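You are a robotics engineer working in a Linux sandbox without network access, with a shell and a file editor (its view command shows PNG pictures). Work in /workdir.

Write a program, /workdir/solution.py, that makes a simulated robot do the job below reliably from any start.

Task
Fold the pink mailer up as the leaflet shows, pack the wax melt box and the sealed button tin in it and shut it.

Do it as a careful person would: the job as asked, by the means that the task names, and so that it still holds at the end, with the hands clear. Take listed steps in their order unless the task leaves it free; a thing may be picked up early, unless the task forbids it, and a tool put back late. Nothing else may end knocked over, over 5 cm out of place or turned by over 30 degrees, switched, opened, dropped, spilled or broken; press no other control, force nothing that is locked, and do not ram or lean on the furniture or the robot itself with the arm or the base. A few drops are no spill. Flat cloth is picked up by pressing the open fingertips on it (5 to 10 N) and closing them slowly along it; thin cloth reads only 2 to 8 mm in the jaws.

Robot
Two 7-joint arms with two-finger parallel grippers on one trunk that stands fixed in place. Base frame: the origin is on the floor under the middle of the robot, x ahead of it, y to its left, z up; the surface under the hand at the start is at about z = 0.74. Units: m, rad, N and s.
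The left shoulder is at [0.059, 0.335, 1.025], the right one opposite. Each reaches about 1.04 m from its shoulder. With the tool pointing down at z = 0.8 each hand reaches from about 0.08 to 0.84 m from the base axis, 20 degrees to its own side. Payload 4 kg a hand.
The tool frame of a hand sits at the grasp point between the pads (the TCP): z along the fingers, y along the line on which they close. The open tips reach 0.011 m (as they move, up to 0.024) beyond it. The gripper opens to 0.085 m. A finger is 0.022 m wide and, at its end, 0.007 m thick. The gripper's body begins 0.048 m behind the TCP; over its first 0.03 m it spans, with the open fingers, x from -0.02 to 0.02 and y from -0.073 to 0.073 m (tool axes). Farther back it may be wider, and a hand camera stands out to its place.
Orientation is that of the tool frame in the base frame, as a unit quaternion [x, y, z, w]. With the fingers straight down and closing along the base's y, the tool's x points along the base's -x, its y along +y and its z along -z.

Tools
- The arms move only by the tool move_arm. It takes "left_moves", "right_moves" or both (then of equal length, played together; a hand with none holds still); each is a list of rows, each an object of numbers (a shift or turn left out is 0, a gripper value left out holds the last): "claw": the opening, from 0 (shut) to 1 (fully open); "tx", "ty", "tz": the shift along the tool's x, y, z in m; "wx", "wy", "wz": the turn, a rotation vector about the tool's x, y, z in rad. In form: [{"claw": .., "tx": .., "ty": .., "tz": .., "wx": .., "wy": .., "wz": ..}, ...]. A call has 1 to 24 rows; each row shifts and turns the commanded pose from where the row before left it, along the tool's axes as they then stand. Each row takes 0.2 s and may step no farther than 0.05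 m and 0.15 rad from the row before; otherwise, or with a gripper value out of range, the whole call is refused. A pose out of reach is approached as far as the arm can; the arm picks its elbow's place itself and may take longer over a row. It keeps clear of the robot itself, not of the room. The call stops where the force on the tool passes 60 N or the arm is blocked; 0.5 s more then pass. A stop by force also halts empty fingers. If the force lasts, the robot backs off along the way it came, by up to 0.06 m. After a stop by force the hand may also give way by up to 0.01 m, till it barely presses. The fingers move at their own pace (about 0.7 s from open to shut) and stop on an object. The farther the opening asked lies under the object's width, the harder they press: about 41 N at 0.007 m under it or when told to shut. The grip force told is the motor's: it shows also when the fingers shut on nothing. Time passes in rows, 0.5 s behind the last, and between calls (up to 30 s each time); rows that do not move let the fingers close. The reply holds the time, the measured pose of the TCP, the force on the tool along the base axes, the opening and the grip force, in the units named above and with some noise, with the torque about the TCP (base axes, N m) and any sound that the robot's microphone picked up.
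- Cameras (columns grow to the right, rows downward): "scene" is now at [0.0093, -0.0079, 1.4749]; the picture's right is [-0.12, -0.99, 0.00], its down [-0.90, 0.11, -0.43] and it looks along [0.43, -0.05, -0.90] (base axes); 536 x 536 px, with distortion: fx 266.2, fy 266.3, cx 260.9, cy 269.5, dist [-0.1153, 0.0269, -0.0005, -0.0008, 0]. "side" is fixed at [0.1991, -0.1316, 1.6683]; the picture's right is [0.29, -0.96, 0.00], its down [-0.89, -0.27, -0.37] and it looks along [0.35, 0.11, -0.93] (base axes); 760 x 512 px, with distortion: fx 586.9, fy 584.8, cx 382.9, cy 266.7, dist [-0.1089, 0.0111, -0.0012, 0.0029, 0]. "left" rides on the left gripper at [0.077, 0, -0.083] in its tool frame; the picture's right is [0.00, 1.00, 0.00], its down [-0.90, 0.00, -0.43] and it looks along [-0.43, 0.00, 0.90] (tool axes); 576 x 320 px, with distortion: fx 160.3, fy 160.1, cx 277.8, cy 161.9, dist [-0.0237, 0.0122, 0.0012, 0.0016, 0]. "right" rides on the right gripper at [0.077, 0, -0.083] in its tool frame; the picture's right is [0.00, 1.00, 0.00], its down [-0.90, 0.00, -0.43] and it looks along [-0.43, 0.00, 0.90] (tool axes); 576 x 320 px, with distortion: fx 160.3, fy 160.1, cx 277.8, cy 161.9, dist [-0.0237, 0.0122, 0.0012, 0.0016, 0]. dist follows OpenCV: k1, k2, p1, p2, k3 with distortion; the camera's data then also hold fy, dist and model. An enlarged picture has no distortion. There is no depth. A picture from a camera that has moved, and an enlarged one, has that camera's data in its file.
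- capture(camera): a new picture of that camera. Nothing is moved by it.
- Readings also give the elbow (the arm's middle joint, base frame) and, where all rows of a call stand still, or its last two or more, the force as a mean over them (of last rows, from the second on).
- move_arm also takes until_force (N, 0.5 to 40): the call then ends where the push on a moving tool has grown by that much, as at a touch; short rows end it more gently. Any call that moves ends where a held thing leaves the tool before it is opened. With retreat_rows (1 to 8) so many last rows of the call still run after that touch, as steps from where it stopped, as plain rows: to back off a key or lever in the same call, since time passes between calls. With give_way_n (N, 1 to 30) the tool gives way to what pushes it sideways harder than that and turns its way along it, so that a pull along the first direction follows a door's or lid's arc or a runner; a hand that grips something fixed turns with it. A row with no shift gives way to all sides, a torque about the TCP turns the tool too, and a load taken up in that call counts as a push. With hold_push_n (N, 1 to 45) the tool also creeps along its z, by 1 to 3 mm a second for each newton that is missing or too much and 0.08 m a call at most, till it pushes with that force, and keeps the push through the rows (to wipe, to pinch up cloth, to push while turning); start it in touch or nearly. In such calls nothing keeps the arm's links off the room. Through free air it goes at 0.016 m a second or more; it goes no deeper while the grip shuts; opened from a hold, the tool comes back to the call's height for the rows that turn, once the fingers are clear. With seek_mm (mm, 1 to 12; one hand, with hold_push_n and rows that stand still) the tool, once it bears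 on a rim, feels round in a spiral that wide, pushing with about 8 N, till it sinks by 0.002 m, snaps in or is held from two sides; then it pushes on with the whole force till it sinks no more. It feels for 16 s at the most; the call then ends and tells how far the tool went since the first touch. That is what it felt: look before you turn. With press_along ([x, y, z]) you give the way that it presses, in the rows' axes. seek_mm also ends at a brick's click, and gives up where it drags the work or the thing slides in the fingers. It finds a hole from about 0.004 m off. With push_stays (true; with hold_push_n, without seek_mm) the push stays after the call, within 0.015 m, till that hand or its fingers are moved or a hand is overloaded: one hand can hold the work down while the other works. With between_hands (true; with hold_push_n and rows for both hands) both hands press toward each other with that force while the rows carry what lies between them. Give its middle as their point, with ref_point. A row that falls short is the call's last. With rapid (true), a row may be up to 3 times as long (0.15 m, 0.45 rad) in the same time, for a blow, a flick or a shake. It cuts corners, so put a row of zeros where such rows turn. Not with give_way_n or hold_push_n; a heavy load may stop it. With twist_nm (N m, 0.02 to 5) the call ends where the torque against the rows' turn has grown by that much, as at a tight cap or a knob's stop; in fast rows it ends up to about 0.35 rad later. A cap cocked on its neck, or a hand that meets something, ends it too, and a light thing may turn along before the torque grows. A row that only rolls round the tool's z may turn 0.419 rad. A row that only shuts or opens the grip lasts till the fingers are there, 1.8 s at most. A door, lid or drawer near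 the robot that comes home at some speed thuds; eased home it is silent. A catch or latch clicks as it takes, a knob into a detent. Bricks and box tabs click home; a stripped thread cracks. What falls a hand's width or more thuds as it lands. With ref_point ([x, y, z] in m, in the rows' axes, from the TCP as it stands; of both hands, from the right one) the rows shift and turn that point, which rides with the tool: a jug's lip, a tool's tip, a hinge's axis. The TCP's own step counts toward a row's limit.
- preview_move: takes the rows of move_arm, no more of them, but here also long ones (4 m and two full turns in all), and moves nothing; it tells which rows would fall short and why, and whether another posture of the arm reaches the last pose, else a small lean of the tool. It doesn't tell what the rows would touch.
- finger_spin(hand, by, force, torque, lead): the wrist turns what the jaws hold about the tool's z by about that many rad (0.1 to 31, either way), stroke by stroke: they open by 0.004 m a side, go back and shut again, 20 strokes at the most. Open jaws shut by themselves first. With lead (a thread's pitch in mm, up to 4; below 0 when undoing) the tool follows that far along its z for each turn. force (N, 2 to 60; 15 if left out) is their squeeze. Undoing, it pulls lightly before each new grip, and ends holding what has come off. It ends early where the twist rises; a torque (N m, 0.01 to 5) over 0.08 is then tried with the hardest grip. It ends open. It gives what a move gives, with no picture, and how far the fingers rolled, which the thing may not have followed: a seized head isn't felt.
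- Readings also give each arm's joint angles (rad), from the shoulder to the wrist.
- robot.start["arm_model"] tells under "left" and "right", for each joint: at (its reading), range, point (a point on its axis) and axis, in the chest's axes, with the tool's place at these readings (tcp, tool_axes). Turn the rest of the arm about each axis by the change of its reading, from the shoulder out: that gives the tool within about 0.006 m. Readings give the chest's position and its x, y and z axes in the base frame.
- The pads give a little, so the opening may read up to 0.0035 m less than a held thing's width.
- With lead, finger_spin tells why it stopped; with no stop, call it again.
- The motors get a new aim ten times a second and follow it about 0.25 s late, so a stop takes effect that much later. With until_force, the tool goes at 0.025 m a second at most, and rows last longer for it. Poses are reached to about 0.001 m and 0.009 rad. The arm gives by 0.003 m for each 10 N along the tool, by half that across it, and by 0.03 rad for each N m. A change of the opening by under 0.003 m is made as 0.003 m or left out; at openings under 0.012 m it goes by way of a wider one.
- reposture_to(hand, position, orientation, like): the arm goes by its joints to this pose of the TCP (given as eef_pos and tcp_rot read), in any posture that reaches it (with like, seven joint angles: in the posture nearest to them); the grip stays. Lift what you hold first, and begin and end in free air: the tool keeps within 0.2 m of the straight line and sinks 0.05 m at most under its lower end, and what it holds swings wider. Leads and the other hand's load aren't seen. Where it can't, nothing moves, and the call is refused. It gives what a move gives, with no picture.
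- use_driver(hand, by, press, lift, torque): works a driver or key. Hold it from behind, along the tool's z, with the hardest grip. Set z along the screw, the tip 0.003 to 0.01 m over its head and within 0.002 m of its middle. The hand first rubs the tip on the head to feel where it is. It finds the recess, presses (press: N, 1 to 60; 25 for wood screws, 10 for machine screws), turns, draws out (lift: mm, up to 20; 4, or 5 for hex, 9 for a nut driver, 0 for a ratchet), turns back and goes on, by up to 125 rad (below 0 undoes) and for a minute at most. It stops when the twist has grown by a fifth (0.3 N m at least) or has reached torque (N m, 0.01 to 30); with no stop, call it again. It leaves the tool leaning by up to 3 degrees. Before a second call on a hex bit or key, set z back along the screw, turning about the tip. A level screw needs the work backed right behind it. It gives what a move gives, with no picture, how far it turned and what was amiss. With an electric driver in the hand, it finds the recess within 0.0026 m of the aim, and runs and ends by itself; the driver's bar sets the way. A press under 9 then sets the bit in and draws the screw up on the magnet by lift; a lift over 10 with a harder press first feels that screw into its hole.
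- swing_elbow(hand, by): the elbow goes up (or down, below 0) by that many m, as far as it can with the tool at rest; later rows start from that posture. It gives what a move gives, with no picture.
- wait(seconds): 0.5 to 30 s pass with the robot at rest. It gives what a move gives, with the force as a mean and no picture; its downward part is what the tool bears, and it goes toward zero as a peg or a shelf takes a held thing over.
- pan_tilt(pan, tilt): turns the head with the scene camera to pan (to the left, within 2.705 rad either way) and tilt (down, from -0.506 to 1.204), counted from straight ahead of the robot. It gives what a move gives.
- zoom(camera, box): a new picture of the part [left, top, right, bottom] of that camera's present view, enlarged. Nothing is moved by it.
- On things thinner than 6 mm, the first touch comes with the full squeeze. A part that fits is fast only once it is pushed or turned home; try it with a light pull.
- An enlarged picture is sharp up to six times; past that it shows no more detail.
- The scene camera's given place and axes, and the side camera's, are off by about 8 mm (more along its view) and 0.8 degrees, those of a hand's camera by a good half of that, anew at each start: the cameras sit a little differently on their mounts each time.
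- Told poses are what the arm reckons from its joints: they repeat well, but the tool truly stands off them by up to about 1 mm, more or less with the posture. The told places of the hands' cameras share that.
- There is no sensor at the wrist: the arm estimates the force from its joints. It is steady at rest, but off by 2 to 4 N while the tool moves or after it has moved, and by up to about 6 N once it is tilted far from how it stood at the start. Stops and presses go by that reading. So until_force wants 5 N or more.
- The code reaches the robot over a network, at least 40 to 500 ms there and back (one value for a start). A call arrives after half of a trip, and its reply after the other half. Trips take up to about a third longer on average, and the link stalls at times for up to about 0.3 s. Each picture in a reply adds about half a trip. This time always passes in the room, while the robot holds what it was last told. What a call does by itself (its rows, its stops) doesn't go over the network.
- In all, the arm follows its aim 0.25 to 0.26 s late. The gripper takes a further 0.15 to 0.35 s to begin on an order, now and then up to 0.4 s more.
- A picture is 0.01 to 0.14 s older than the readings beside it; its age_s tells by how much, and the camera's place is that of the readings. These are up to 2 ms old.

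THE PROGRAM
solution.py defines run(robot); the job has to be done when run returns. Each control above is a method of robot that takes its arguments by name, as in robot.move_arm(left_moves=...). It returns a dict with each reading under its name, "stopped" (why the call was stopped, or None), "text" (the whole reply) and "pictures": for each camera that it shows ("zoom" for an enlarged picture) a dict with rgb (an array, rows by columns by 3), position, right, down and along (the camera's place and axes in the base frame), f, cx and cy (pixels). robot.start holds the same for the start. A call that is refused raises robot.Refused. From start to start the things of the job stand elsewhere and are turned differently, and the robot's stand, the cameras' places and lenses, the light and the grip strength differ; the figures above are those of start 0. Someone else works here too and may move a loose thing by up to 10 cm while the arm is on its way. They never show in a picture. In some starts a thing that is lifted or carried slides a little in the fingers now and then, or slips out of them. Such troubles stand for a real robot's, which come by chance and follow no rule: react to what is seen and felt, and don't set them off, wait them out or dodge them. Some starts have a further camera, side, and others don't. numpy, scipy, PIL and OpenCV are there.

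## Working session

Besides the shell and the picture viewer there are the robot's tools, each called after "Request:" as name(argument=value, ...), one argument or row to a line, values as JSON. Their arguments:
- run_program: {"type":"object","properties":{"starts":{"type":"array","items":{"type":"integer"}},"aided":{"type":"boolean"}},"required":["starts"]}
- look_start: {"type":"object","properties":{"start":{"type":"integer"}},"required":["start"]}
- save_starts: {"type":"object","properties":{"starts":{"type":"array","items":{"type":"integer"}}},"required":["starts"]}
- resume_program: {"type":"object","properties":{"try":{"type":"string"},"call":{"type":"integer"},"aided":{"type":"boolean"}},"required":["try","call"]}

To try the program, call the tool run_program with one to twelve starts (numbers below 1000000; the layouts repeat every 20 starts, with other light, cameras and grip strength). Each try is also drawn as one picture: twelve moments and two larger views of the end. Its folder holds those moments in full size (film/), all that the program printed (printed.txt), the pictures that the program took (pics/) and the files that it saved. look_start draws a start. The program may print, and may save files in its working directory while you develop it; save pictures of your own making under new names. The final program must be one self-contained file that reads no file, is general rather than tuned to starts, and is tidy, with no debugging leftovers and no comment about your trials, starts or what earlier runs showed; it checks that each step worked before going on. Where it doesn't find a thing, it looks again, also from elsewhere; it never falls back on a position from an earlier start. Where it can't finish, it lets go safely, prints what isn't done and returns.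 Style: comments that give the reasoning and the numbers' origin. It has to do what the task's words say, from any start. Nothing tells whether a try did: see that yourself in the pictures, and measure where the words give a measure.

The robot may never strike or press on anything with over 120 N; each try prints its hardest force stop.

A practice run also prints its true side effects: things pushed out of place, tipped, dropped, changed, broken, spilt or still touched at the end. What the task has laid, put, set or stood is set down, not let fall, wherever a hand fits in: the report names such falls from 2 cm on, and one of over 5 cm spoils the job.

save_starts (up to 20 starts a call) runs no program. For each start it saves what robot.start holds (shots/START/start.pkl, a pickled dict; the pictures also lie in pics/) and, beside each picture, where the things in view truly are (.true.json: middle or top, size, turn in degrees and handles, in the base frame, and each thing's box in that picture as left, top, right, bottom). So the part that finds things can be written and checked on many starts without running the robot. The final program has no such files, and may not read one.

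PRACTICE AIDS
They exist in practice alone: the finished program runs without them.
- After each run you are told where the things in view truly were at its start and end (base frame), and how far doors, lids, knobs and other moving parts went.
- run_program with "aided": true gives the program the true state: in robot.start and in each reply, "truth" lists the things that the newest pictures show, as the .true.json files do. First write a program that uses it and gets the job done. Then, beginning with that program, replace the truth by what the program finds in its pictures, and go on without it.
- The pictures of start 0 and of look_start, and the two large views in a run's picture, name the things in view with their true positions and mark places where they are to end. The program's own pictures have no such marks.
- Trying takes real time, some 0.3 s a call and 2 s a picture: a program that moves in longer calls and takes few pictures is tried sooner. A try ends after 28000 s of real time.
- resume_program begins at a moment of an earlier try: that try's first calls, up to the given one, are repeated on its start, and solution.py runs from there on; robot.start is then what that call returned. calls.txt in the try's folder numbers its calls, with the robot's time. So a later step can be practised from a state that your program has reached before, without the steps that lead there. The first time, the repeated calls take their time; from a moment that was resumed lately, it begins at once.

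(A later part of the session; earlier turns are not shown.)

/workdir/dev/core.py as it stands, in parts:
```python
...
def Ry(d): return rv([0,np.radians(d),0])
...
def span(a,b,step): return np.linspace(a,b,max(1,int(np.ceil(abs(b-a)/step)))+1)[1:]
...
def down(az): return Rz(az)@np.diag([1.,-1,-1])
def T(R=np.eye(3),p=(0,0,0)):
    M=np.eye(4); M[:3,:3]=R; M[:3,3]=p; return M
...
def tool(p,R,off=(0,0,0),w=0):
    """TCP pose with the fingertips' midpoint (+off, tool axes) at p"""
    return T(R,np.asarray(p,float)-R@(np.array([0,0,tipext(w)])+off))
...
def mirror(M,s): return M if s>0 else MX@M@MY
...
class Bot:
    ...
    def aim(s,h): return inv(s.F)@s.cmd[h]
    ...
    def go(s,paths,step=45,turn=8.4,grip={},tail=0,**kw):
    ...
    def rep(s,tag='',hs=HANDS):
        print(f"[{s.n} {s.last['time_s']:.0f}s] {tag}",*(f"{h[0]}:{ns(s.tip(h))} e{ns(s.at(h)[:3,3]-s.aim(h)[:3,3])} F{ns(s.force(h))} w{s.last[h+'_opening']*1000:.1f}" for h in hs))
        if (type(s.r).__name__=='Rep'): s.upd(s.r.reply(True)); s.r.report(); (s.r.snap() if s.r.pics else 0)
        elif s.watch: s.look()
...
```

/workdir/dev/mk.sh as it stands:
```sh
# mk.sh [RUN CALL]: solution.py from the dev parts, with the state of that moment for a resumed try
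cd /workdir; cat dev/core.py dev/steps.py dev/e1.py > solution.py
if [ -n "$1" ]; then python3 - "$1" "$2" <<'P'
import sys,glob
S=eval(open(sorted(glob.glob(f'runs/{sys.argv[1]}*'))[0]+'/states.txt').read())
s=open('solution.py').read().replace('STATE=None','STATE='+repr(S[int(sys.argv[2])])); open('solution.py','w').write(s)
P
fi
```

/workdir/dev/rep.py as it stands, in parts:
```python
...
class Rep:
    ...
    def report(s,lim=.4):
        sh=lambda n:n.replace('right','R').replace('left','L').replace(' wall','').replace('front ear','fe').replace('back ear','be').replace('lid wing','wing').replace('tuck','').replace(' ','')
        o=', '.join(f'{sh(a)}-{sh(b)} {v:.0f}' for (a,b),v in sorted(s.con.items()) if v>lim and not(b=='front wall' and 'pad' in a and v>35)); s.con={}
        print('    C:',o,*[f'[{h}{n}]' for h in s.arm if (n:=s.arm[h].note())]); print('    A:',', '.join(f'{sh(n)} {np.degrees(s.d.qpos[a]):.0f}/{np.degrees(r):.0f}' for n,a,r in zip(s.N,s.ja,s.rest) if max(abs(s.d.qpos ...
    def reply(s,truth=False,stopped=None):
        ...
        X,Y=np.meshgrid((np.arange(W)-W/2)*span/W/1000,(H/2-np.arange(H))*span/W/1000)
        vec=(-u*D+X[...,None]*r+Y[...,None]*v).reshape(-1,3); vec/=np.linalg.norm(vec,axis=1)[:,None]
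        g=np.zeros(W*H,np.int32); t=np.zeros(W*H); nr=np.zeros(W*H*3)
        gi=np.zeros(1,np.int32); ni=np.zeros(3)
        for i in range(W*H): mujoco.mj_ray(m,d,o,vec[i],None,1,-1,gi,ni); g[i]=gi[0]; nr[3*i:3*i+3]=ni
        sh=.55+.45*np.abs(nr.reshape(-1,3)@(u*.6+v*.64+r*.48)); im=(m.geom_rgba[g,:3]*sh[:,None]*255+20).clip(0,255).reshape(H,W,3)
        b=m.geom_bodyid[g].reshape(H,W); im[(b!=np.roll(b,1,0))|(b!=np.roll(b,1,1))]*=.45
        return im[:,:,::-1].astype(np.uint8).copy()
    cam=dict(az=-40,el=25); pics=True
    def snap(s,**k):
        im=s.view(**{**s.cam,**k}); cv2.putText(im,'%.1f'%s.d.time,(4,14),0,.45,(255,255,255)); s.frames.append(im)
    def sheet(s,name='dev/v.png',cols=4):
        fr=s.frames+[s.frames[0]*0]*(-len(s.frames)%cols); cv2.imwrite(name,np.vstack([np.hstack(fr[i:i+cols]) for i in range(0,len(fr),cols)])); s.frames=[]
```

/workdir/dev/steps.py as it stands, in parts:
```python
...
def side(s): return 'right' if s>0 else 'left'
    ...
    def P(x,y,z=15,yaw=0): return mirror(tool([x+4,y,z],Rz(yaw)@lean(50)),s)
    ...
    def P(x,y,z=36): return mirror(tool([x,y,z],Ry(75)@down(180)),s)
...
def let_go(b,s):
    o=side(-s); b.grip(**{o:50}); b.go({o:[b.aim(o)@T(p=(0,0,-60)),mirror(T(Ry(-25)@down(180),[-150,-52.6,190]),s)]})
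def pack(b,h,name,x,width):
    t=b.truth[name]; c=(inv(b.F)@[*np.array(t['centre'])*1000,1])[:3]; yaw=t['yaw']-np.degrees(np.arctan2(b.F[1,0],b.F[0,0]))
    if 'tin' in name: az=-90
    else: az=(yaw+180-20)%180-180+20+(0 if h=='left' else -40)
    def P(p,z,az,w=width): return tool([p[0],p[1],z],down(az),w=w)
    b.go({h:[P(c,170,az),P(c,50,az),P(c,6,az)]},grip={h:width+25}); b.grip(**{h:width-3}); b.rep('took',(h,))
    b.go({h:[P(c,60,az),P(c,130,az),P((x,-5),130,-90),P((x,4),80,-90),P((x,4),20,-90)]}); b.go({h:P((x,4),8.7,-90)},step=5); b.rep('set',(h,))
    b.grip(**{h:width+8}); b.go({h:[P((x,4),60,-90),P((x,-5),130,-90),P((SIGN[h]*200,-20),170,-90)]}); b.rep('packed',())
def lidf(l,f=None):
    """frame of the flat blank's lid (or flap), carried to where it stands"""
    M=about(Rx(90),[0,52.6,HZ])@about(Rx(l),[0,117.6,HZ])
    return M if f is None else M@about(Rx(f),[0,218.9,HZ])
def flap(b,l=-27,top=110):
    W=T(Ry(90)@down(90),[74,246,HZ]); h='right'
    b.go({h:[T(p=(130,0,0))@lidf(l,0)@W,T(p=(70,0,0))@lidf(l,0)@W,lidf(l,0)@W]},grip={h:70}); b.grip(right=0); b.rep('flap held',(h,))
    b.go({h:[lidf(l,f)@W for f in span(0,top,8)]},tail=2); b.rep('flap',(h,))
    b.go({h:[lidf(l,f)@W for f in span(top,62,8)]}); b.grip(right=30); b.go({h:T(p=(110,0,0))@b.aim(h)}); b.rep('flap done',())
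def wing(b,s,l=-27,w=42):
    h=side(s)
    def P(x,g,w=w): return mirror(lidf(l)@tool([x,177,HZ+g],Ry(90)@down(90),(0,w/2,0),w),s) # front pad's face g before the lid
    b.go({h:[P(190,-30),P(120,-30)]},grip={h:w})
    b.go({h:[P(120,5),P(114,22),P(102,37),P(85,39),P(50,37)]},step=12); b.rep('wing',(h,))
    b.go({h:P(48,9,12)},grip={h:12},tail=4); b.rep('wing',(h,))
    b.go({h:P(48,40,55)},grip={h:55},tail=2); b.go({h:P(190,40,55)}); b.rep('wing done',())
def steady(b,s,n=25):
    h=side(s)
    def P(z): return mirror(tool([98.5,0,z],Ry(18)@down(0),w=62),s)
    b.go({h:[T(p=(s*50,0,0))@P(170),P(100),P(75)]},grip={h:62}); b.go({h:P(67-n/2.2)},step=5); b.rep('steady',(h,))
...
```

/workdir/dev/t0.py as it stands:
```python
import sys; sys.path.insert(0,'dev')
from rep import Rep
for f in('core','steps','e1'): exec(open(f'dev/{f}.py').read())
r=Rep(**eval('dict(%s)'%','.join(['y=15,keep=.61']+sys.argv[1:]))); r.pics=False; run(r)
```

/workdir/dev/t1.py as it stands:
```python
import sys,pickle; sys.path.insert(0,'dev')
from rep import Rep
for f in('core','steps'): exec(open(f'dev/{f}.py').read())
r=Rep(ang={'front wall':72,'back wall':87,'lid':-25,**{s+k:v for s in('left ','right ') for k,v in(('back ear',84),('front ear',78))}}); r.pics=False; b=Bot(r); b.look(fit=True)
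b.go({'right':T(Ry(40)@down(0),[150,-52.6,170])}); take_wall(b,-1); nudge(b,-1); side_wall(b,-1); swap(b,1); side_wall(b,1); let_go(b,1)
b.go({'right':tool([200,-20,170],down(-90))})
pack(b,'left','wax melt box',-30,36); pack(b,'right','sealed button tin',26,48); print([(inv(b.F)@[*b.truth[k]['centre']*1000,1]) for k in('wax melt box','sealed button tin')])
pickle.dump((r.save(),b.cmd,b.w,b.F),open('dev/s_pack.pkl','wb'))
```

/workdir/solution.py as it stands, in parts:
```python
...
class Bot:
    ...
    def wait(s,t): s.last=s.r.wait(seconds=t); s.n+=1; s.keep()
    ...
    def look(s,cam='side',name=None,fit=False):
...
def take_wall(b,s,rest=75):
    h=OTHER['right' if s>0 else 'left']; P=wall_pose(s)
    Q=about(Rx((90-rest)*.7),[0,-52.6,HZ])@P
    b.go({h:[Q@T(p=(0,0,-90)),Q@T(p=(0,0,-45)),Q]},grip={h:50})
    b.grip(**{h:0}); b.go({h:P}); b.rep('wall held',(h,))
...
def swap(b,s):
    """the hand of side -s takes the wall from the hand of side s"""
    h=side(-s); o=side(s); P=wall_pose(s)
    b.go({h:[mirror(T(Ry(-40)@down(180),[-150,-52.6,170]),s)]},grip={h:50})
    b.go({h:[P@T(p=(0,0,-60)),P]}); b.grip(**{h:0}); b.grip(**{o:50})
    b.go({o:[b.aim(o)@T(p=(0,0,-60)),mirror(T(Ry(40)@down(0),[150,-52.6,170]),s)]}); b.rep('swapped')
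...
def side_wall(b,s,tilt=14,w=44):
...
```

View /workdir/start0/pics/000_side.png

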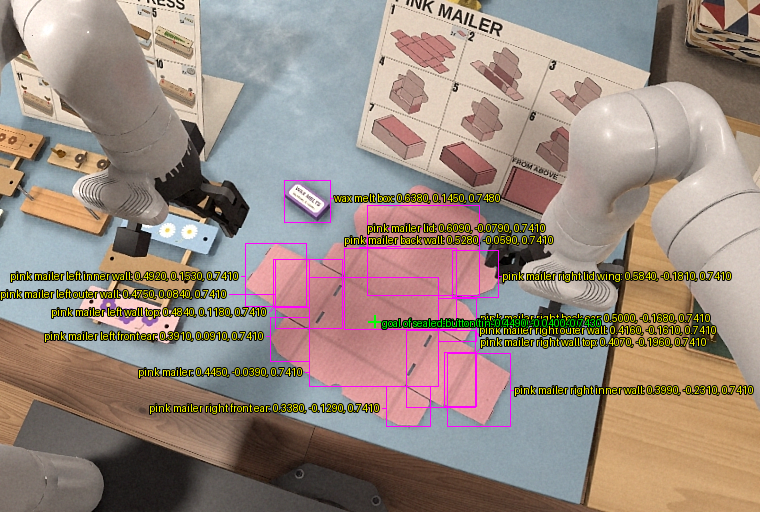

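View /workdir/start0/pics/000_scene.png

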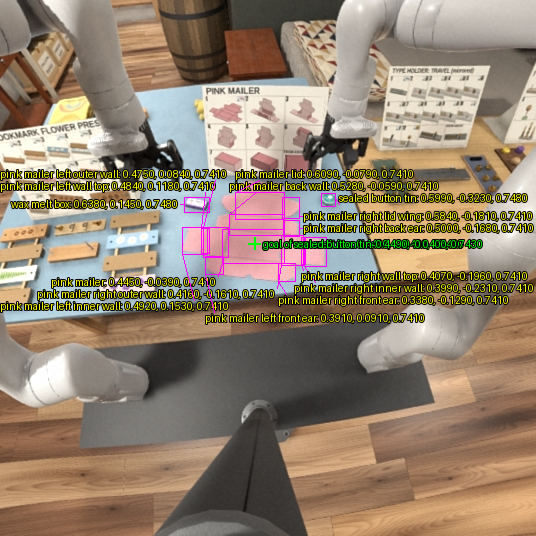

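```bash
cd /workdir; python3 - <<'P'
s=open('dev/steps.py').read()
s=s.replace("b.go({h:[P(c,170,az),P(c,50,az),P(c,6,az)]}","b.go({h:[P((SIGN[h]*220,-40),250,-90),P(c,250,az),P(c,50,az),P(c,6,az)]}")
s=s.replace("b.go({h:[P(c,60,az),P(c,130,az),P((x,-5),130,-90),","b.go({h:[P(c,60,az),P(c,250,az),P((SIGN[h]*200,-30),250,-90),P((x,-15),150,-90),")
s=s.replace("P((x,-5),130,-90),P((SIGN[h]*200,-20),170,-90)]}); b.rep('packed',())","P((x,-10),130,-90),P((SIGN[h]*220,-40),200,-90)]}); b.rep('packed',())")
open('dev/steps.py','w').write(s)
P
sed -i "s/\['y=15,keep=.61'\]+//" dev/t0.py; time python3 dev/t1.py
```

```text
[6 11s] wall held r:(20,-53,30) e(-0.0,0.0,0.4) F(0.0,-0.0,0.7) w2.6
    C:  [right j4=2.33]
    A: front 90/72, back 87/87, lid -25/-25, Lfe 78/78, Lbe 84/84, Rfe 78/78, Rbe 84/84 | base [430.1   0.  741.4] [-90.  -0.  -0.]
[9 18s] nudged
    C: L.afol-back 3
    A: front 90/72, back 87/87, lid -25/-25, Lfe 78/78, Lbe 84/84, Rfe 78/78, Rbe 84/84 | base [430.1   0.1 741.4] [-90.   -0.   -0.1]
[23 36s] down l:(-90,-0.0,20) e(-0.4,-0.0,6.1) F(-0.8,-0.0,12) w9.2
    C: base-Linner 15, Lbe-Louter 1, Lbe-Ltop 7, Lfe-Linner 1, Lfe-Louter 7, Lfe-Ltop 1, L.apad-Linner 1, L.apad-Louter 17, L.apad-Ltop 16, L.bfol-Linner 1, L.bpad-Linner 15
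    A: front 90/72, back 87/87, lid -26/-25, Lfe 89/78, Lbe 89/84, Louter 90/45, Ltop 92/47, Linner 88/51, Rfe 78/78, Rbe 84/84, Router 3/5 | base [430.2  -0.  741.3] [-90.  -0.  -0.]
[26 38s] side done
    C: base-Linner 3, Lbe-Linner 1, Lbe-Ltop 3, Lfe-Linner 2, Lfe-Louter 1, L.apad-Louter 10, L.bpad-Linner 11
    A: front 90/72, back 87/87, lid -26/-25, Lfe 89/78, Lbe 89/84, Louter 89/45, Ltop 88/47, Linner 90/51, Rfe 78/78, Rbe 84/84, Router 3/5 | base [430.1   0.1 741.6] [-89.9  -0.   -0.2]
[32 50s] swapped l:(-20,-53,30) e(0.0,-0.0,0.3) F(0.0,-0.0,0.5) w2.5 r:(136,-53,154) e(0.0,0.0,0.0) F(-0.1,-0.0,-0.1) w50.0
    C: base-Linner 2, Lbe-Ltop 1, Lfe-Linner 3, Lfe-Louter 1
    A: front 89/72, back 86/87, lid -25/-25, Lfe 89/78, Lbe 89/84, Louter 89/45, Ltop 88/47, Linner 91/51, Rfe 78/78, Rbe 84/84, Router 4/5 | base [430.1   0.1 741.8] [-90.    0.   -0.5]
[47 71s] down r:(90,-0.1,20) e(0.1,-0.1,6.3) F(0.2,-0.2,12) w9.2
    C: base-Linner 2, base-Rinner 15, Lbe-Linner 1, Lbe-Ltop 1, Lfe-Linner 3, Lfe-Louter 1, Rbe-Rinner 1, Rbe-Router 1, Rbe-Rtop 7, Rfe-Rinner 2, Rfe-Router 8, Rfe-Rtop 2, R.afol-Rinner 1, R.apad-Rinner 17, R.bpad-Rinner 1, R.bpad-Router 19, R.bpad-Rtop 11
    A: front 90/72, back 87/87, lid -26/-25, Lfe 89/78, Lbe 89/84, Louter 89/45, Ltop 87/47, Linner 91/51, Rfe 89/78, Rbe 89/84, Router 89/46, Rtop 92/47, Rinner 89/51 | base [430.1   0.5 741.4] [-90.   0.  -0.]
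[50 73s] side done
    C: base-Linner 2, base-Rinner 3, Lbe-Linner 0, Lfe-Linner 2, Lfe-Louter 1, Rbe-Rinner 1, Rbe-Rtop 4, Rfe-Rinner 2, Rfe-Router 1, R.apad-Rinner 11, R.bpad-Router 9
    A: front 89/72, back 87/87, lid -25/-25, Lfe 89/78, Lbe 89/84, Louter 89/45, Ltop 87/47, Linner 91/51, Rfe 89/78, Rbe 89/84, Router 89/46, Rtop 88/47, Rinner 90/51 | base [430.1   0.3 741.8] [-90.   -0.   -0.5]
[56 87s] took l:(-250,210,6.0) e(-0.0,0.0,-0.0) F(-0.0,0.0,-0.0) w35.9
    C: base-Linner 2, base-Rinner 2, Lbe-Linner 1, Lfe-Linner 1, Lfe-Louter 1, L.apad-front 35, L.apad-wax 13, L.bpad-front 35, L.bpad-wax 13, Rbe-Rinner 1, Rfe-Rinner 1, Rfe-Router 1, Rfe-Rtop 1
    A: front 86/72, back 87/87, lid -26/-25, Lfe 89/78, Lbe 89/84, Louter 89/45, Ltop 87/47, Linner 91/51, Rfe 89/78, Rbe 89/84, Router 89/46, Rtop 88/47, Rinner 91/51 | base [430.    0.3 741.3] [-90.  -0.  -0.]
[58 92s] set l:(-30,4.0,8.7) e(-0.0,0.0,0.0) F(0.0,0.0,0.0) w35.9
    C: base-Linner 2, base-Rinner 2, Lbe-Linner 1, Lfe-Linner 1, Lfe-Louter 0, Lfe-Ltop 1, L.apad-wax 12, L.bpad-wax 12, Rbe-Rinner 1, Rfe-Rinner 1, Rfe-Router 0, Rfe-Rtop 2, wax-base 15
    A: front 86/72, back 86/87, lid -26/-25, Lfe 89/78, Lbe 89/84, Louter 89/45, Ltop 87/47, Linner 91/51, Rfe 89/78, Rbe 89/84, Router 89/46, Rtop 87/47, Rinner 91/51 | base [430.    0.3 741.3] [-90.  -0.  -0.]
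[60 95s] packed
    C: base-Linner 2, base-Rinner 2, Lbe-Linner 1, Lfe-Linner 1, Lfe-Louter 0, Lfe-Ltop 1, L.apad-wax 10, L.bpad-wax 10, Rbe-Rinner 1, Rfe-Rinner 1, Rfe-Router 0, Rfe-Rtop 2, wax-base 0
    A: front 86/72, back 86/87, lid -26/-25, Lfe 89/78, Lbe 89/84, Louter 89/45, Ltop 87/47, Linner 91/51, Rfe 89/78, Rbe 89/84, Router 89/46, Rtop 87/47, Rinner 91/51 | base [430.    0.3 741.3] [-90.  -0.  -0.]
[62 98s] took r:(270,190,6.0) e(-0.0,-0.0,-0.0) F(-0.0,-0.0,-0.0) w48.0
    C: base-Linner 2, base-Rinner 2, Lbe-Linner 1, Lfe-Linner 1, Lfe-Louter 0, Lfe-Ltop 1, Rbe-Rinner 1, Rfe-Rinner 1, Rfe-Router 0, Rfe-Rtop 2, R.apad-tin 13, R.bpad-tin 13
    A: front 86/72, back 86/87, lid -26/-25, Lfe 89/78, Lbe 89/84, Louter 89/45, Ltop 87/47, Linner 92/51, Rfe 89/78, Rbe 89/84, Router 89/46, Rtop 87/47, Rinner 91/51 | base [430.    0.3 741.3] [-90.  -0.  -0.]
[64 104s] set r:(26,4.0,8.7) e(0.0,-0.0,0.0) F(0.0,-0.0,0.0) w48.0
    C: base-Linner 2, base-Rinner 2, Lbe-Linner 1, Lfe-Linner 1, Lfe-Louter 0, Lfe-Ltop 2, Rbe-Rinner 1, Rfe-Rinner 1, Rfe-Router 0, Rfe-Rtop 2, R.apad-tin 13, R.bpad-tin 13
    A: front 86/72, back 86/87, lid -26/-25, Lfe 89/78, Lbe 89/84, Louter 89/45, Ltop 87/47, Linner 92/51, Rfe 89/78, Rbe 89/84, Router 89/46, Rtop 87/47, Rinner 92/51 | base [430.    0.3 741.3] [-90.  -0.  -0.]
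[66 106s] packed
    C: base-Linner 2, base-Rinner 2, Lbe-Linner 1, Lfe-Linner 1, Lfe-Louter 0, Lfe-Ltop 2, Rbe-Rinner 2, Rbe-Router 0, Rfe-Rinner 1, Rfe-Router 1, Rfe-Rtop 2, R.afol-wax 2, R.apad-tin 11, R.bcpl-Rinner 2, R.bpad-tin 11, tin-base 1, wax-base 2
    A: front 86/72, back 86/87, lid -26/-25, Lfe 89/78, Lbe 89/84, Louter 89/45, Ltop 87/47, Linner 92/51, Rfe 89/78, Rbe 89/84, Router 89/46, Rtop 87/47, Rinner 92/51 | base [430.   -0.5 741.3] [-90.  -0.  -0.]
[array([-31.9,   4. ,  11.2,   1. ]), array([26.7,  4. , 11.2,  1. ])]
real	0m35.533s
user	0m34.984s
sys	0m0.197s
```

```bash
cd /workdir; cat > dev/t2.py <<'P'
import sys,pickle; sys.path.insert(0,'dev')
from rep import Rep
for f in('core','steps'): exec(open(f'dev/{f}.py').read())
def load(n,**k):
    r=Rep(**k); st,cmd,w,F=pickle.load(open(f'dev/s_{n}.pkl','rb')); r.load(st); b=Bot(r); b.cmd,b.w,b.F=cmd,w,F; return r,b
def save(n): pickle.dump((r.save(),b.cmd,b.w,b.F),open(f'dev/s_{n}.pkl','wb'))
exec(sys.argv[1])
P
python3 - <<'P'
s=open('/workdir/dev/rep.py').read()
s=s.replace("if v>lim and not(","if v>lim and not(s.quiet and '.' not in a and not any(q in a+b for q in('lid','flap'))) and not(").replace("pics=True","pics=True; quiet=False")
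s=s.replace("if max(abs(s.d.qpos[a]),abs(r))>.03)","if max(abs(s.d.qpos[a]),abs(r))>.03 and not(s.quiet and any(q in n for q in('ear','outer','inner','top'))))")
open('/workdir/dev/rep.py','w').write(s)
P
python3 dev/t2.py "
r,b=load('pack'); r.quiet=True; r.pics=True; r.cam=dict(az=-35,el=20,at=(20,20,110),span=440)
take_wall(b,1,86); flap(b); wing(b,1); swap(b,-1); wing(b,-1); save('wings'); r.sheet()"
```

```text
[4 116s] wall held l:(-20,-53,30) e(-0.0,-0.1,0.2) F(-0.0,-0.1,0.3) w2.6
    C: 
    A: front 90/72, back 86/87, lid -25/-25 | base [430.1  -0.4 741.4] [-90.   -0.   -0.1]
[7 123s] flap held r:(50,111,181) e(-0.0,0.0,-0.2) F(-0.0,0.0,-0.3) w2.3
    C: R.apad-flap 38, R.bpad-flap 38
    A: front 90/72, back 87/87, lid -22/-25, flap -2/0 | base [430.   -0.5 741.4] [-90.  -0.  -0.]
[8 127s] flap r:(50,72,163) e(-0.0,0.1,2.6) F(-0.1,0.1,5.0) w2.4
    C: R.apad-flap 47, R.bcpl-Rwing 1, R.bpad-flap 47 [right j2=2.04]
    A: front 90/72, back 86/87, lid -19/-25, flap 106/54, Rwing -7/-1 | base [430.4  -0.5 741.4] [-89.9   0.   -0.1]
[11 130s] flap done
    C: R.apad-flap 44, R.bpad-flap 40 [right j2=2.04]
    A: front 90/72, back 87/87, lid -25/-25, flap 57/54, Rwing -3/-1 | base [430.1  -0.4 741.4] [-90.    0.   -0.1]
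[13 135s] wing r:(52,28,146) e(2.3,-0.0,0.4) F(4.4,-0.1,0.8) w42.1
    C: R.apad-Rwing 6
    A: front 90/72, back 91/87, lid -27/-25, flap 56/54, Rwing 132/68 | base [430.6   2.4 742.5] [-89.1  -0.7  -0. ]
[14 136s] wing r:(50,66,128) e(1.6,-0.3,1.5) F(3.0,-0.5,2.8) w11.8
    C: R.apad-Rwing 5
    A: front 89/72, back 86/87, lid -43/-25, flap 56/54, Rwing 141/74 | base [431.    2.  741.8] [-89.2  -0.   -0.5]
[16 138s] wing done
    C: R.afol-Rwing 3, R.apad-Rwing 5
    A: front 90/72, back 86/87, lid -25/-25, flap 56/54, Rwing 71/74 | base [430.1  -0.1 741.5] [-90.    0.   -0.2]
[22 148s] swapped l:(-136,-53,154) e(-0.0,0.0,0.0) F(0.1,0.0,-0.1) w50.0 r:(20,-52,30) e(-0.1,0.1,0.2) F(-0.3,0.2,0.5) w2.5
    C: 
    A: front 90/72, back 86/87, lid -25/-25, flap 55/54, Rwing 72/74 | base [430.2   0.1 741.7] [-89.9   0.   -0.4]
[25 156s] wing l:(-52,28,146) e(-2.3,-0.0,0.5) F(-4.5,-0.1,1.0) w42.1
    C: L.bpad-Lwing 7
    A: front 90/72, back 91/87, lid -26/-25, flap 55/54, Lwing 131/68, Rwing 73/74 | base [430.5  -3.  742.8] [-90.9   0.9  -0. ]
[26 157s] wing l:(-50,66,128) e(-1.6,-0.2,1.5) F(-3.1,-0.4,2.9) w11.8
    C: L.bpad-Lwing 6
    A: front 89/72, back 86/87, lid -42/-25, flap 55/54, Lwing 141/74, Rwing 73/74 | base [430.9  -2.7 742. ] [-90.8  -0.   -0.7]
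[28 160s] wing done
    C: L.bfol-Lwing 2, L.bpad-Lwing 4
    A: front 89/72, back 86/87, lid -27/-25, flap 55/54, Lwing 71/74, Rwing 73/74 | base [430.3  -0.4 741.8] [-90.   -0.   -0.5]
```

View /workdir/dev/v.png

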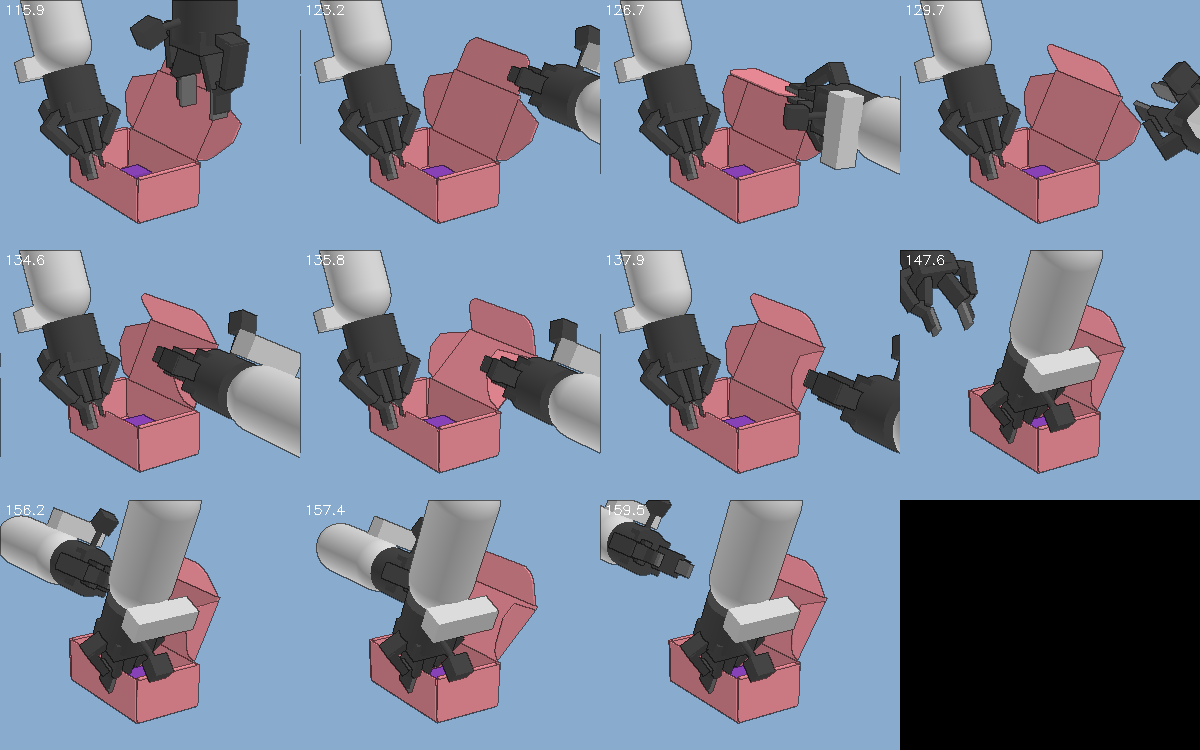

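```bash
cd /workdir; sed -i 's/Ry(90)@down(90),(0,w\/2,0),w),s)/Ry(90)@down(90),(0,-w\/2,0),w),s)/' dev/steps.py
python3 dev/t2.py "
r,b=load('pack'); r.quiet=True; r.pics=False; r.cam=dict(az=-80,el=60,at=(20,20,110),span=440)
take_wall(b,1,86); flap(b); save('flap'); r.pics=True; wing(b,1); swap(b,-1); wing(b,-1); save('wings'); r.sheet()" | tail -21
```

```text
[13 135s] wing r:(52,65,127) e(2.2,0.0,0.4) F(4.1,0.1,0.8) w42.2
    C: R.bfol-Rwing 1, R.bpad-Rwing 6
    A: front 90/72, back 91/87, lid -24/-25, flap 56/54, Rwing 129/67 | base [430.5   2.  742.9] [-89.1  -1.    0. ]
[14 136s] wing r:(49,77,121) e(1.4,0.1,0.5) F(2.6,0.2,1.0) w13.3
    C: R.apad-lid 8, R.bpad-Rwing 7
    A: front 90/72, back 88/87, lid -25/-25, flap 56/54, Rwing 161/84 | base [430.2   1.3 741.7] [-89.6  -0.2  -0. ]
[16 138s] wing done
    C: R.apad-lid 5, R.bpad-Rwing 5
    A: front 90/72, back 87/87, lid -25/-25, flap 55/54, Rwing 87/84 | base [430.1  -0.1 741.5] [-90.   -0.   -0.2]
[22 147s] swapped l:(-136,-53,154) e(-0.0,0.0,0.0) F(0.1,0.0,-0.1) w50.0 r:(20,-52,30) e(-0.1,0.1,0.2) F(-0.3,0.2,0.5) w2.6
    C: 
    A: front 90/72, back 86/87, lid -25/-25, flap 55/54, Rwing 85/84 | base [430.2  -0.  741.7] [-89.9   0.   -0.3]
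[25 156s] wing l:(-52,65,127) e(-2.2,0.1,0.5) F(-4.2,0.1,0.9) w42.2
    C: L.afol-Lwing 1, L.apad-Lwing 6
    A: front 90/72, back 91/87, lid -24/-25, flap 55/54, Lwing 129/67, Rwing 85/84 | base [430.4  -2.6 743.1] [-90.9   1.1  -0. ]
[26 157s] wing l:(-49,77,121) e(-1.3,0.1,0.5) F(-2.5,0.1,0.9) w13.3
    C: L.apad-Lwing 6, L.bpad-lid 7
    A: front 90/72, back 89/87, lid -25/-25, flap 55/54, Lwing 161/84, Rwing 85/84 | base [430.3  -1.9 741.9] [-90.4   0.2  -0.2]
[28 159s] wing done
    C: L.apad-Lwing 5, L.bpad-lid 5
    A: front 90/72, back 87/87, lid -26/-25, flap 55/54, Lwing 86/84, Rwing 85/84 | base [430.3  -0.4 741.7] [-90.    0.   -0.4]
```

```bash
cd /workdir; sed -i 's/P(48,9,12)},grip={h:12}/P(48,5.5,7)},grip={h:7}/' dev/steps.py
python3 dev/t2.py "
r,b=load('flap'); r.quiet=True; r.pics=False; r.cam=dict(az=-20,el=20,at=(0,0,100),span=400)
wing(b,1); swap(b,-1); wing(b,-1); save('wings'); r.pics=True; steady(b,-1); let_go(b,-1); save('steady'); shut(b); r.sheet()" | tail -24
```

```text
[14 156s] wing l:(-52,65,127) e(-2.2,0.1,0.5) F(-4.2,0.1,0.9) w42.2
    C: L.afol-Lwing 1, L.apad-Lwing 7
    A: front 90/72, back 91/87, lid -24/-25, flap 55/54, Lwing 129/67, Rwing 89/88 | base [430.5  -2.6 743.1] [-90.8   1.1  -0. ]
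[15 157s] wing l:(-49,78,121) e(-1.1,0.2,0.4) F(-2.2,0.3,0.7) w8.5
    C: L.apad-Lwing 8, L.bpad-lid 10
    A: front 90/72, back 89/87, lid -26/-25, flap 55/54, Lwing 169/88, Rwing 89/88 | base [430.1  -1.6 742. ] [-90.4   0.4  -0.1]
[17 159s] wing done
    C: L.apad-Lwing 7, L.bpad-lid 6
    A: front 90/72, back 88/87, lid -26/-25, flap 55/54, Lwing 91/88, Rwing 89/88 | base [430.2  -0.3 741.7] [-89.9   0.   -0.3]
[20 167s] steady l:(-99,-0.3,66) e(-0.4,-0.3,10) F(-0.8,-0.5,19) w62.7
    C: L.apad-Ltop 15, L.bpad-Ltop 10
    A: front 90/72, back 88/87, lid -25/-25, flap 55/54, Lwing 90/88, Rwing 89/88 | base [430.2  -0.2 741.4] [-89.9  -0.1  -0. ]
[23 173s] behind r:(50,119,145) e(-0.0,-0.0,0.0) F(0.1,0.0,0.0) w44.0
    C: L.apad-Ltop 9, L.bpad-Ltop 9, R.apad-front 35, R.bpad-front 35
    A: front 86/72, back 88/87, lid -25/-25, flap 55/54, Lwing 89/88, Rwing 89/88 | base [430.2  -0.3 741.3] [-89.9  -0.   -0. ]
[24 176s] lid r:(50,-19,139) e(0.1,-0.2,0.5) F(0.2,-0.3,1.0) w44.1
    C: L.apad-Ltop 9, L.bpad-Ltop 9, R.bpad-flap 1
    A: front 86/72, back 92/87, lid 42/20, flap 60/54, Lwing 89/88, Rwing 89/88 | base [430.2  -0.4 741.3] [-89.9  -0.    0. ]
[25 178s] flap in r:(52,-22,114) e(1.5,-1.9,1.2) F(2.8,-3.7,2.3) w44.5
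    C: L.apad-Ltop 12, L.bpad-Ltop 9, R.bpad-flap 5
    A: front 86/72, back 86/87, lid 65/32, flap 84/54, Lwing 89/88, Rwing 89/88 | base [433.7  -1.8 741.3] [-88.  -0.  -0.]
[26 180s] tip in r:(51,-31,97) e(1.3,-1.7,2.5) F(2.5,-3.2,4.8) w44.1
    C: front-flap 2, L.apad-Ltop 16, L.bpad-Ltop 5, R.blink-front 5, R.bpad-flap 6
    A: front 86/72, back 86/87, lid 77/38, flap 73/54, Lwing 89/88, Rwing 89/88 | base [437.1  -3.2 741.3] [-85.9  -0.   -0. ]
```

View /workdir/dev/v.png

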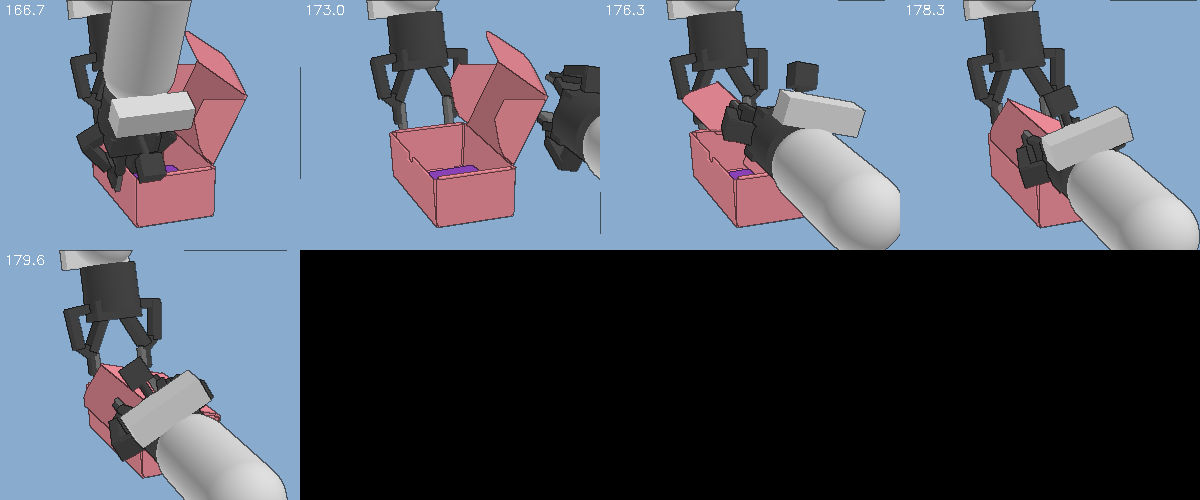

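```bash
cd /workdir; python3 - <<'P'
s=open('dev/steps.py').read()
i=s.index('def steady')
s=s[:i]+'''def steady(b,s,n=33):
    h=side(s)
    def P(z): return mirror(tool([98.5,0,z],Ry(18)@down(0),w=70),s)
    b.go({h:[T(p=(s*50,0,0))@P(170),P(100),P(75)]},grip={h:70}); b.go({h:P(66-n/1.9)},step=5); b.rep('steady',(h,))
def shut(b,l0=-27,w=56,X=15,r=40):
    h='right'; R=Ry(20)@down(180)
    def B(l,f,r=r,dz=0): return tool((lidf(l,f)@[X,218.9+r,0,1])[:3]+[0,0,dz],R,(-11,-w/2,0),w)
    def A(l,a,dz=0,w=80): return tool((lidf(l)@[X,218.9-a,0,1])[:3]+[0,0,dz],R,(-11,w/2,0),w)
    S=B(l0-8,50)
    b.go({h:[T(p=(160,-100,40))@S,T(p=(160,0,20))@S,T(p=(0,0,20))@S,S]},grip={h:w}); b.rep('behind',(h,))
    b.go({h:[B(l,f) for l,f in zip(np.linspace(l0,38,12),np.linspace(58,72,12))]}); b.rep('lid',(h,))
    b.go({h:[B(l,f) for l,f in zip(np.linspace(38,48,10),np.linspace(72,113,10))]}); b.rep('flap in',(h,))
    b.go({h:[B(l,113) for l in span(48,63,3)]}); b.rep('tip in',(h,))
    b.go({h:T(p=(0,-12,0))@b.aim(h)},grip={h:80},tail=3); b.rep('open',(h,))
    b.go({h:[A(l,a) for l,a in zip(np.linspace(64,90,8),np.linspace(55,25,8))]}); b.rep('down',(h,))
    b.go({h:A(90,25,-10)},step=4); b.rep('press',(h,))
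    b.go({h:[A(90,25,10),A(90,25,100)]},step=15); b.rep('up',(h,))
'''
open('dev/steps.py','w').write(s)
P
python3 dev/t2.py "
r,b=load('wings'); r.quiet=True; r.pics=False; r.cam=dict(az=-10,el=10,at=(0,0,100),span=400)
steady(b,-1); let_go(b,-1); save('steady'); r.pics=True; shut(b); r.sheet()" | tail -27
```

```text
[3 167s] steady l:(-99,-0.3,66) e(-0.8,-0.3,17) F(-1.5,-0.5,31) w71.5
    C: L.apad-Ltop 25, L.bpad-Ltop 15
    A: front 90/72, back 88/87, lid -25/-25, flap 55/54, Lwing 90/88, Rwing 89/88 | base [430.2  -0.2 741.5] [-89.9  -0.1  -0. ]
[7 176s] behind r:(4.7,130,192) e(-0.0,-0.0,-0.0) F(0.0,-0.0,0.1) w56.0
    C: L.apad-Louter 14, L.apad-Ltop 25, L.bpad-Louter 17, L.bpad-Ltop 15, R.apad-front 34
    A: front 86/72, back 88/87, lid -25/-25, flap 55/54, Lwing 89/88, Rwing 89/88 | base [430.4  -1.8 741.3] [-89.8  -0.   -0. ]
[8 179s] lid r:(4.8,-20,138) e(0.1,-0.3,0.6) F(0.3,-0.5,1.2) w56.1
    C: L.apad-Louter 14, L.bpad-Louter 13, R.bpad-flap 1
    A: front 86/72, back 91/87, lid 40/19, flap 65/54, Lwing 89/88, Rwing 89/88 | base [430.4  -2.  741.3] [-89.8  -0.   -0. ]
[9 181s] flap in r:(4.8,-9.4,101) e(0.1,-0.4,0.9) F(0.2,-0.7,1.7) w56.2
    C: L.apad-Louter 24, L.bpad-Louter 13, R.apad-lid 2, R.bpad-flap 3
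    A: front 86/72, back 92/87, lid 61/30, flap 61/54, Lwing 89/88, Rwing 89/88 | base [456.1  -7.3 741.3] [-89.1  -0.   -0. ]
[10 182s] tip in r:(4.7,-14,78) e(0.1,-0.7,1.6) F(0.1,-1.3,3.0) w56.0
    C: front-flap 2, L.apad-Louter 1, R.apad-lid 5, R.bpad-flap 1
    A: front 86/72, back 92/87, lid 82/41, flap 52/54, Lwing 89/88, Rwing 89/88 | base [456.6  -7.4 741.3] [-89.  -0.  -0.]
[11 183s] open r:(6.8,-26,84) e(-0.2,-0.4,1.2) F(-0.4,-0.7,2.2) w80.1
    C: R.apad-lid 3
    A: front 86/72, back 92/87, lid 77/41, flap 53/54, Lwing 89/88, Rwing 89/88 | base [455.7  -9.3 741.3] [-88.9  -0.   -0. ]
[12 185s] down r:(5.0,-62,76) e(0.2,1.2,4.3) F(0.4,2.3,8.1) w80.7
    C: front-flap 6, L.bpad-Louter 3, R.apad-lid 12
    A: front 86/72, back 92/87, lid 84/42, flap 44/54, Lwing 89/88, Rwing 89/88 | base [422.1  -9.2 741.3] [-93.6   0.    0. ]
[13 186s] press r:(4.9,-63,73) e(0.0,0.4,11) F(0.1,0.8,22) w81.4
    C: front-flap 11, L.bpad-Louter 0, R.apad-lid 23
    A: front 86/72, back 92/87, lid 85/43, flap 31/54, Lwing 89/88, Rwing 89/88 | base [422.1  -9.2 741.3] [-93.6   0.    0. ]
[14 188s] up r:(4.7,-64,171) e(0.0,-0.0,0.0) F(0.0,0.0,-0.0) w80.0
    C: front-flap 9, L.bpad-Louter 2, R.apad-lid 18
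    A: front 86/72, back 92/87, lid 48/43, flap 55/54, Lwing 89/88, Rwing 89/88 | base [412.2 -10.8 741.3] [-97.2   0.   -0. ]
```

View /workdir/dev/v.png

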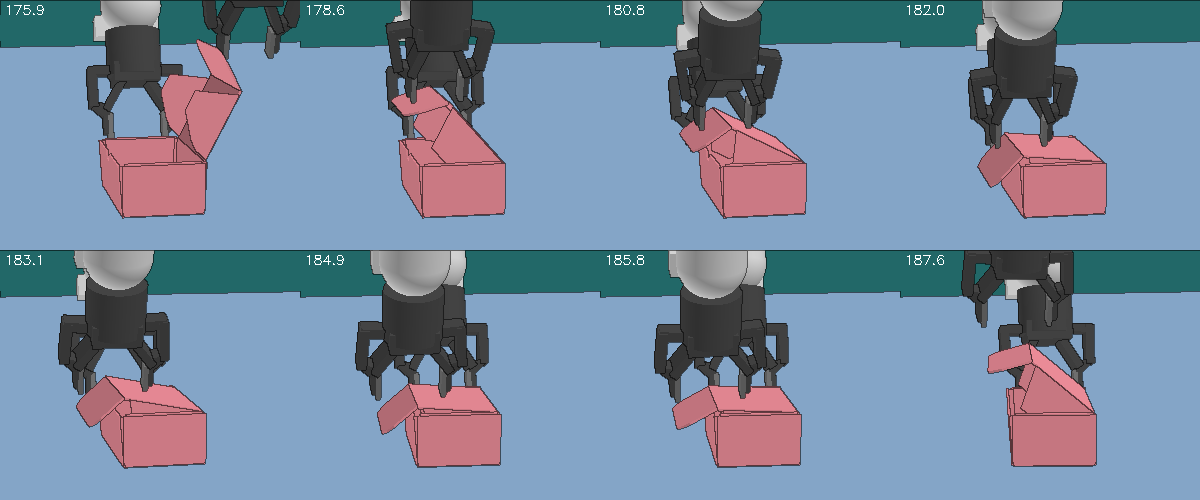

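```bash
cd /workdir; python3 - <<'P'
s=open('dev/steps.py').read()
i=s.index('def steady'); j=s.index('def shut')
s=s[:i]+'''def steady(b,s,n=30):
    h=side(s)
    def P(z,x=89.5): return mirror(tool([x,0,z],Ry(84)@down(180),(-11,0,0),w=70),s)
    b.go({h:[P(130,190),P(90),P(74)]},grip={h:70}); b.go({h:P(67.5-n/1.9)},step=5); b.rep('steady',(h,))
'''+s[j:]
open('dev/steps.py','w').write(s)
P
python3 dev/t2.py "
r,b=load('wings'); r.quiet=True; r.pics=False; r.cam=dict(az=-10,el=10,at=(0,0,100),span=400)
steady(b,-1); let_go(b,-1); save('steady'); r.pics=False; shut(b)" | tail -27
```

```text
[2 162s] steady l:(-88,-0.3,78) e(0.2,-0.3,15) F(0.3,-0.5,29) w70.1
    C: L.apad-Ltop 16, L.bpad-Ltop 16
    A: front 90/72, back 88/87, lid -25/-25, flap 55/54, Lwing 91/88, Rwing 89/88 | base [430.2  -0.2 741.4] [-89.9  -0.   -0. ]
[6 171s] behind r:(4.7,130,192) e(-0.0,-0.0,-0.0) F(0.0,-0.0,0.1) w56.0
    C: L.apad-Ltop 15, L.bpad-Ltop 15, R.apad-front 35
    A: front 89/72, back 88/87, lid -26/-25, flap 55/54, Lwing 90/88, Rwing 89/88 | base [430.2  -0.1 741.4] [-89.9  -0.1  -0. ]
[7 174s] lid r:(4.7,-20,138) e(0.0,-0.2,0.5) F(0.1,-0.4,1.0) w56.1
    C: L.apad-Ltop 14, L.bpad-Ltop 14, R.bpad-flap 1
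    A: front 88/72, back 89/87, lid 42/20, flap 63/54, Lwing 89/88, Rwing 89/88 | base [430.2  -0.1 741.3] [-89.9  -0.   -0. ]
[8 176s] flap in r:(4.8,-11,103) e(0.0,-2.3,1.9) F(0.0,-4.3,3.6) w56.8
    C: L.apad-Ltop 15, L.bpad-Ltop 14, R.apad-lid 5, R.bpad-flap 6
    A: front 88/72, back 89/87, lid 52/25, flap 105/54, Lwing 89/88, Rwing 89/88 | base [430.5  -0.  741.3] [-89.8  -0.   -0. ]
[9 177s] tip in r:(4.8,-14,96) e(-0.2,-0.6,19) F(-0.4,-1.1,35) w59.6
    C: front-flap 19, L.apad-Ltop 16, L.bpad-Ltop 16, R.apad-lid 28, R.bpad-flap 12
    A: front 87/72, back 87/87, lid 61/30, flap 97/54, Lwing 89/88, Rwing 89/88 | base [430.6  -0.  741.3] [-89.7  -0.   -0. ]
[10 178s] open r:(5.5,-24,94) e(-1.7,1.7,11) F(-3.2,3.4,21) w81.5
    C: front-flap 18, L.apad-Ltop 15, L.bpad-Ltop 15, R.apad-lid 31, R.bpad-flap 9
    A: front 86/72, back 87/87, lid 62/30, flap 96/54, Lwing 89/88, Rwing 89/88 | base [430.6  -0.  741.3] [-89.8  -0.   -0. ]
[11 180s] down r:(4.7,-60,76) e(-0.1,3.3,4.1) F(-0.2,6.2,7.8) w81.0
    C: front-flap 8, L.apad-Ltop 15, L.bpad-Ltop 15, R.apad-lid 17, R.bpad-flap 1
    A: front 87/72, back 92/87, lid 84/42, flap 45/54, Lwing 89/88, Rwing 89/88 | base [429.7  -0.1 741.3] [-90.2  -0.    0. ]
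[12 181s] press r:(4.7,-61,73) e(-0.2,2.1,11) F(-0.4,3.9,22) w81.7
    C: front-flap 13, L.apad-Ltop 14, L.bpad-Ltop 15, R.apad-lid 23
    A: front 87/72, back 92/87, lid 85/43, flap 32/54, Lwing 89/88, Rwing 89/88 | base [429.7  -0.  741.3] [-90.2  -0.    0. ]
[13 183s] up r:(4.7,-64,171) e(0.0,-0.0,0.0) F(0.0,0.0,-0.0) w80.0
    C: front-flap 11, L.apad-Ltop 14, L.bpad-Ltop 15, R.apad-lid 17
    A: front 87/72, back 92/87, lid 48/43, flap 54/54, Lwing 89/88, Rwing 89/88 | base [429.6  -0.  741.5] [-90.2  -0.1   0. ]
```

```bash
cd /workdir; python3 - <<'P'
s=open('dev/steps.py').read()
s=s.replace("np.linspace(38,48,10),np.linspace(72,113,10)","np.linspace(38,43,10),np.linspace(72,124,10)").replace("B(l,113) for l in span(48,63,3)","B(l,124) for l in span(43,61,3)").replace("w=56,X=15","w=60,X=15")
open('dev/steps.py','w').write(s)
P
python3 dev/t2.py "
r,b=load('steady'); r.quiet=True; r.pics=False; r.cam=dict(az=-10,el=10,at=(0,0,100),span=400)
shut(b)" | tail -21
```

```text
[3 174s] lid r:(4.7,-18,138) e(0.0,-0.2,0.5) F(0.1,-0.4,1.0) w60.1
    C: L.apad-Ltop 14, L.bpad-Ltop 14, R.bpad-flap 1
    A: front 88/72, back 89/87, lid 42/20, flap 63/54, Lwing 89/88, Rwing 89/88 | base [430.2  -0.1 741.3] [-89.9  -0.   -0. ]
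[4 176s] flap in r:(4.8,0.6,107) e(0.1,-2.5,1.7) F(0.1,-4.7,3.3) w60.7
    C: L.apad-Ltop 15, L.bpad-Ltop 14, R.bpad-flap 6
    A: front 88/72, back 88/87, lid 47/23, flap 116/60, Lwing 89/88, Rwing 89/88 | base [430.8  -0.  741.3] [-89.6  -0.   -0. ]
[5 177s] tip in r:(4.8,-6.5,87) e(0.0,-2.9,7.4) F(0.0,-5.5,14) w61.8
    C: L.apad-Ltop 15, L.bpad-Ltop 14, R.apad-lid 18, R.bpad-flap 7
    A: front 88/72, back 87/87, lid 66/33, flap 112/60, Lwing 89/88, Rwing 89/88 | base [431.   -0.  741.3] [-89.5  -0.   -0. ]
[6 178s] open r:(6.0,-16,87) e(-0.7,0.0,1.7) F(-1.3,0.0,3.2) w80.2
    C: front-flap 3, L.apad-Ltop 15, L.bpad-Ltop 14, R.apad-lid 18, R.bpad-flap 6
    A: front 87/72, back 87/87, lid 67/33, flap 99/60, Lwing 89/88, Rwing 89/88 | base [431.   -0.  741.3] [-89.5  -0.   -0. ]
[7 180s] down r:(4.7,-63,72) e(0.0,0.4,0.6) F(0.0,0.7,1.2) w80.1
    C: front-flap 4, L.apad-Ltop 15, L.bpad-Ltop 15, R.apad-lid 9
    A: front 87/72, back 89/87, lid 90/46, flap 88/60, Lwing 89/88, Rwing 89/88 | base [430.1   0.  741.3] [-90.  -0.   0.]
[8 181s] press r:(4.7,-64,67) e(-0.1,-0.2,5.2) F(-0.1,-0.4,9.8) w80.6
    C: base-flap 6, front-flap 3, L.apad-Ltop 15, L.bpad-Ltop 15, R.apad-lid 11
    A: front 87/72, back 89/87, lid 94/48, flap 85/60, Lwing 90/88, Rwing 90/88 | base [430.1   0.  741.3] [-90.  -0.   0.]
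[9 183s] up r:(4.7,-64,171) e(0.0,-0.0,0.0) F(0.0,0.0,-0.0) w80.0
    C: base-flap 5, front-flap 2, L.apad-Ltop 15, L.bpad-Ltop 15, R.apad-lid 6
    A: front 87/72, back 89/87, lid 94/48, flap 85/60, Lwing 90/88, Rwing 90/88 | base [430.1   0.1 741.4] [-90.   -0.1   0. ]
```

```bash
cd /workdir; cat > dev/e1.py <<'P'
def run(robot):
    b=Bot(robot); b.look(fit=True); swap(b,1); side_wall(b,1); let_go(b,1)
    b.go({'right':tool([220,-40,200],down(-90))}); b.look('scene'); b.look(fit=True); print(b.truth['wax melt box'],b.truth['sealed button tin'])
    pack(b,'left','wax melt box',-33,36); pack(b,'right','sealed button tin',26,48); b.look(fit=True)
    take_wall(b,1,86); flap(b); wing(b,1); swap(b,-1); wing(b,-1); steady(b,-1); let_go(b,-1); shut(b)
    b.go({'left':[T(p=(0,0,25))@b.aim('left'),T(p=(-100,0,80))@b.aim('left')]},step=15); b.wait(5); b.look()
P
sh dev/mk.sh 030 98; grep -c STATE solution.py
```

```text
2
```

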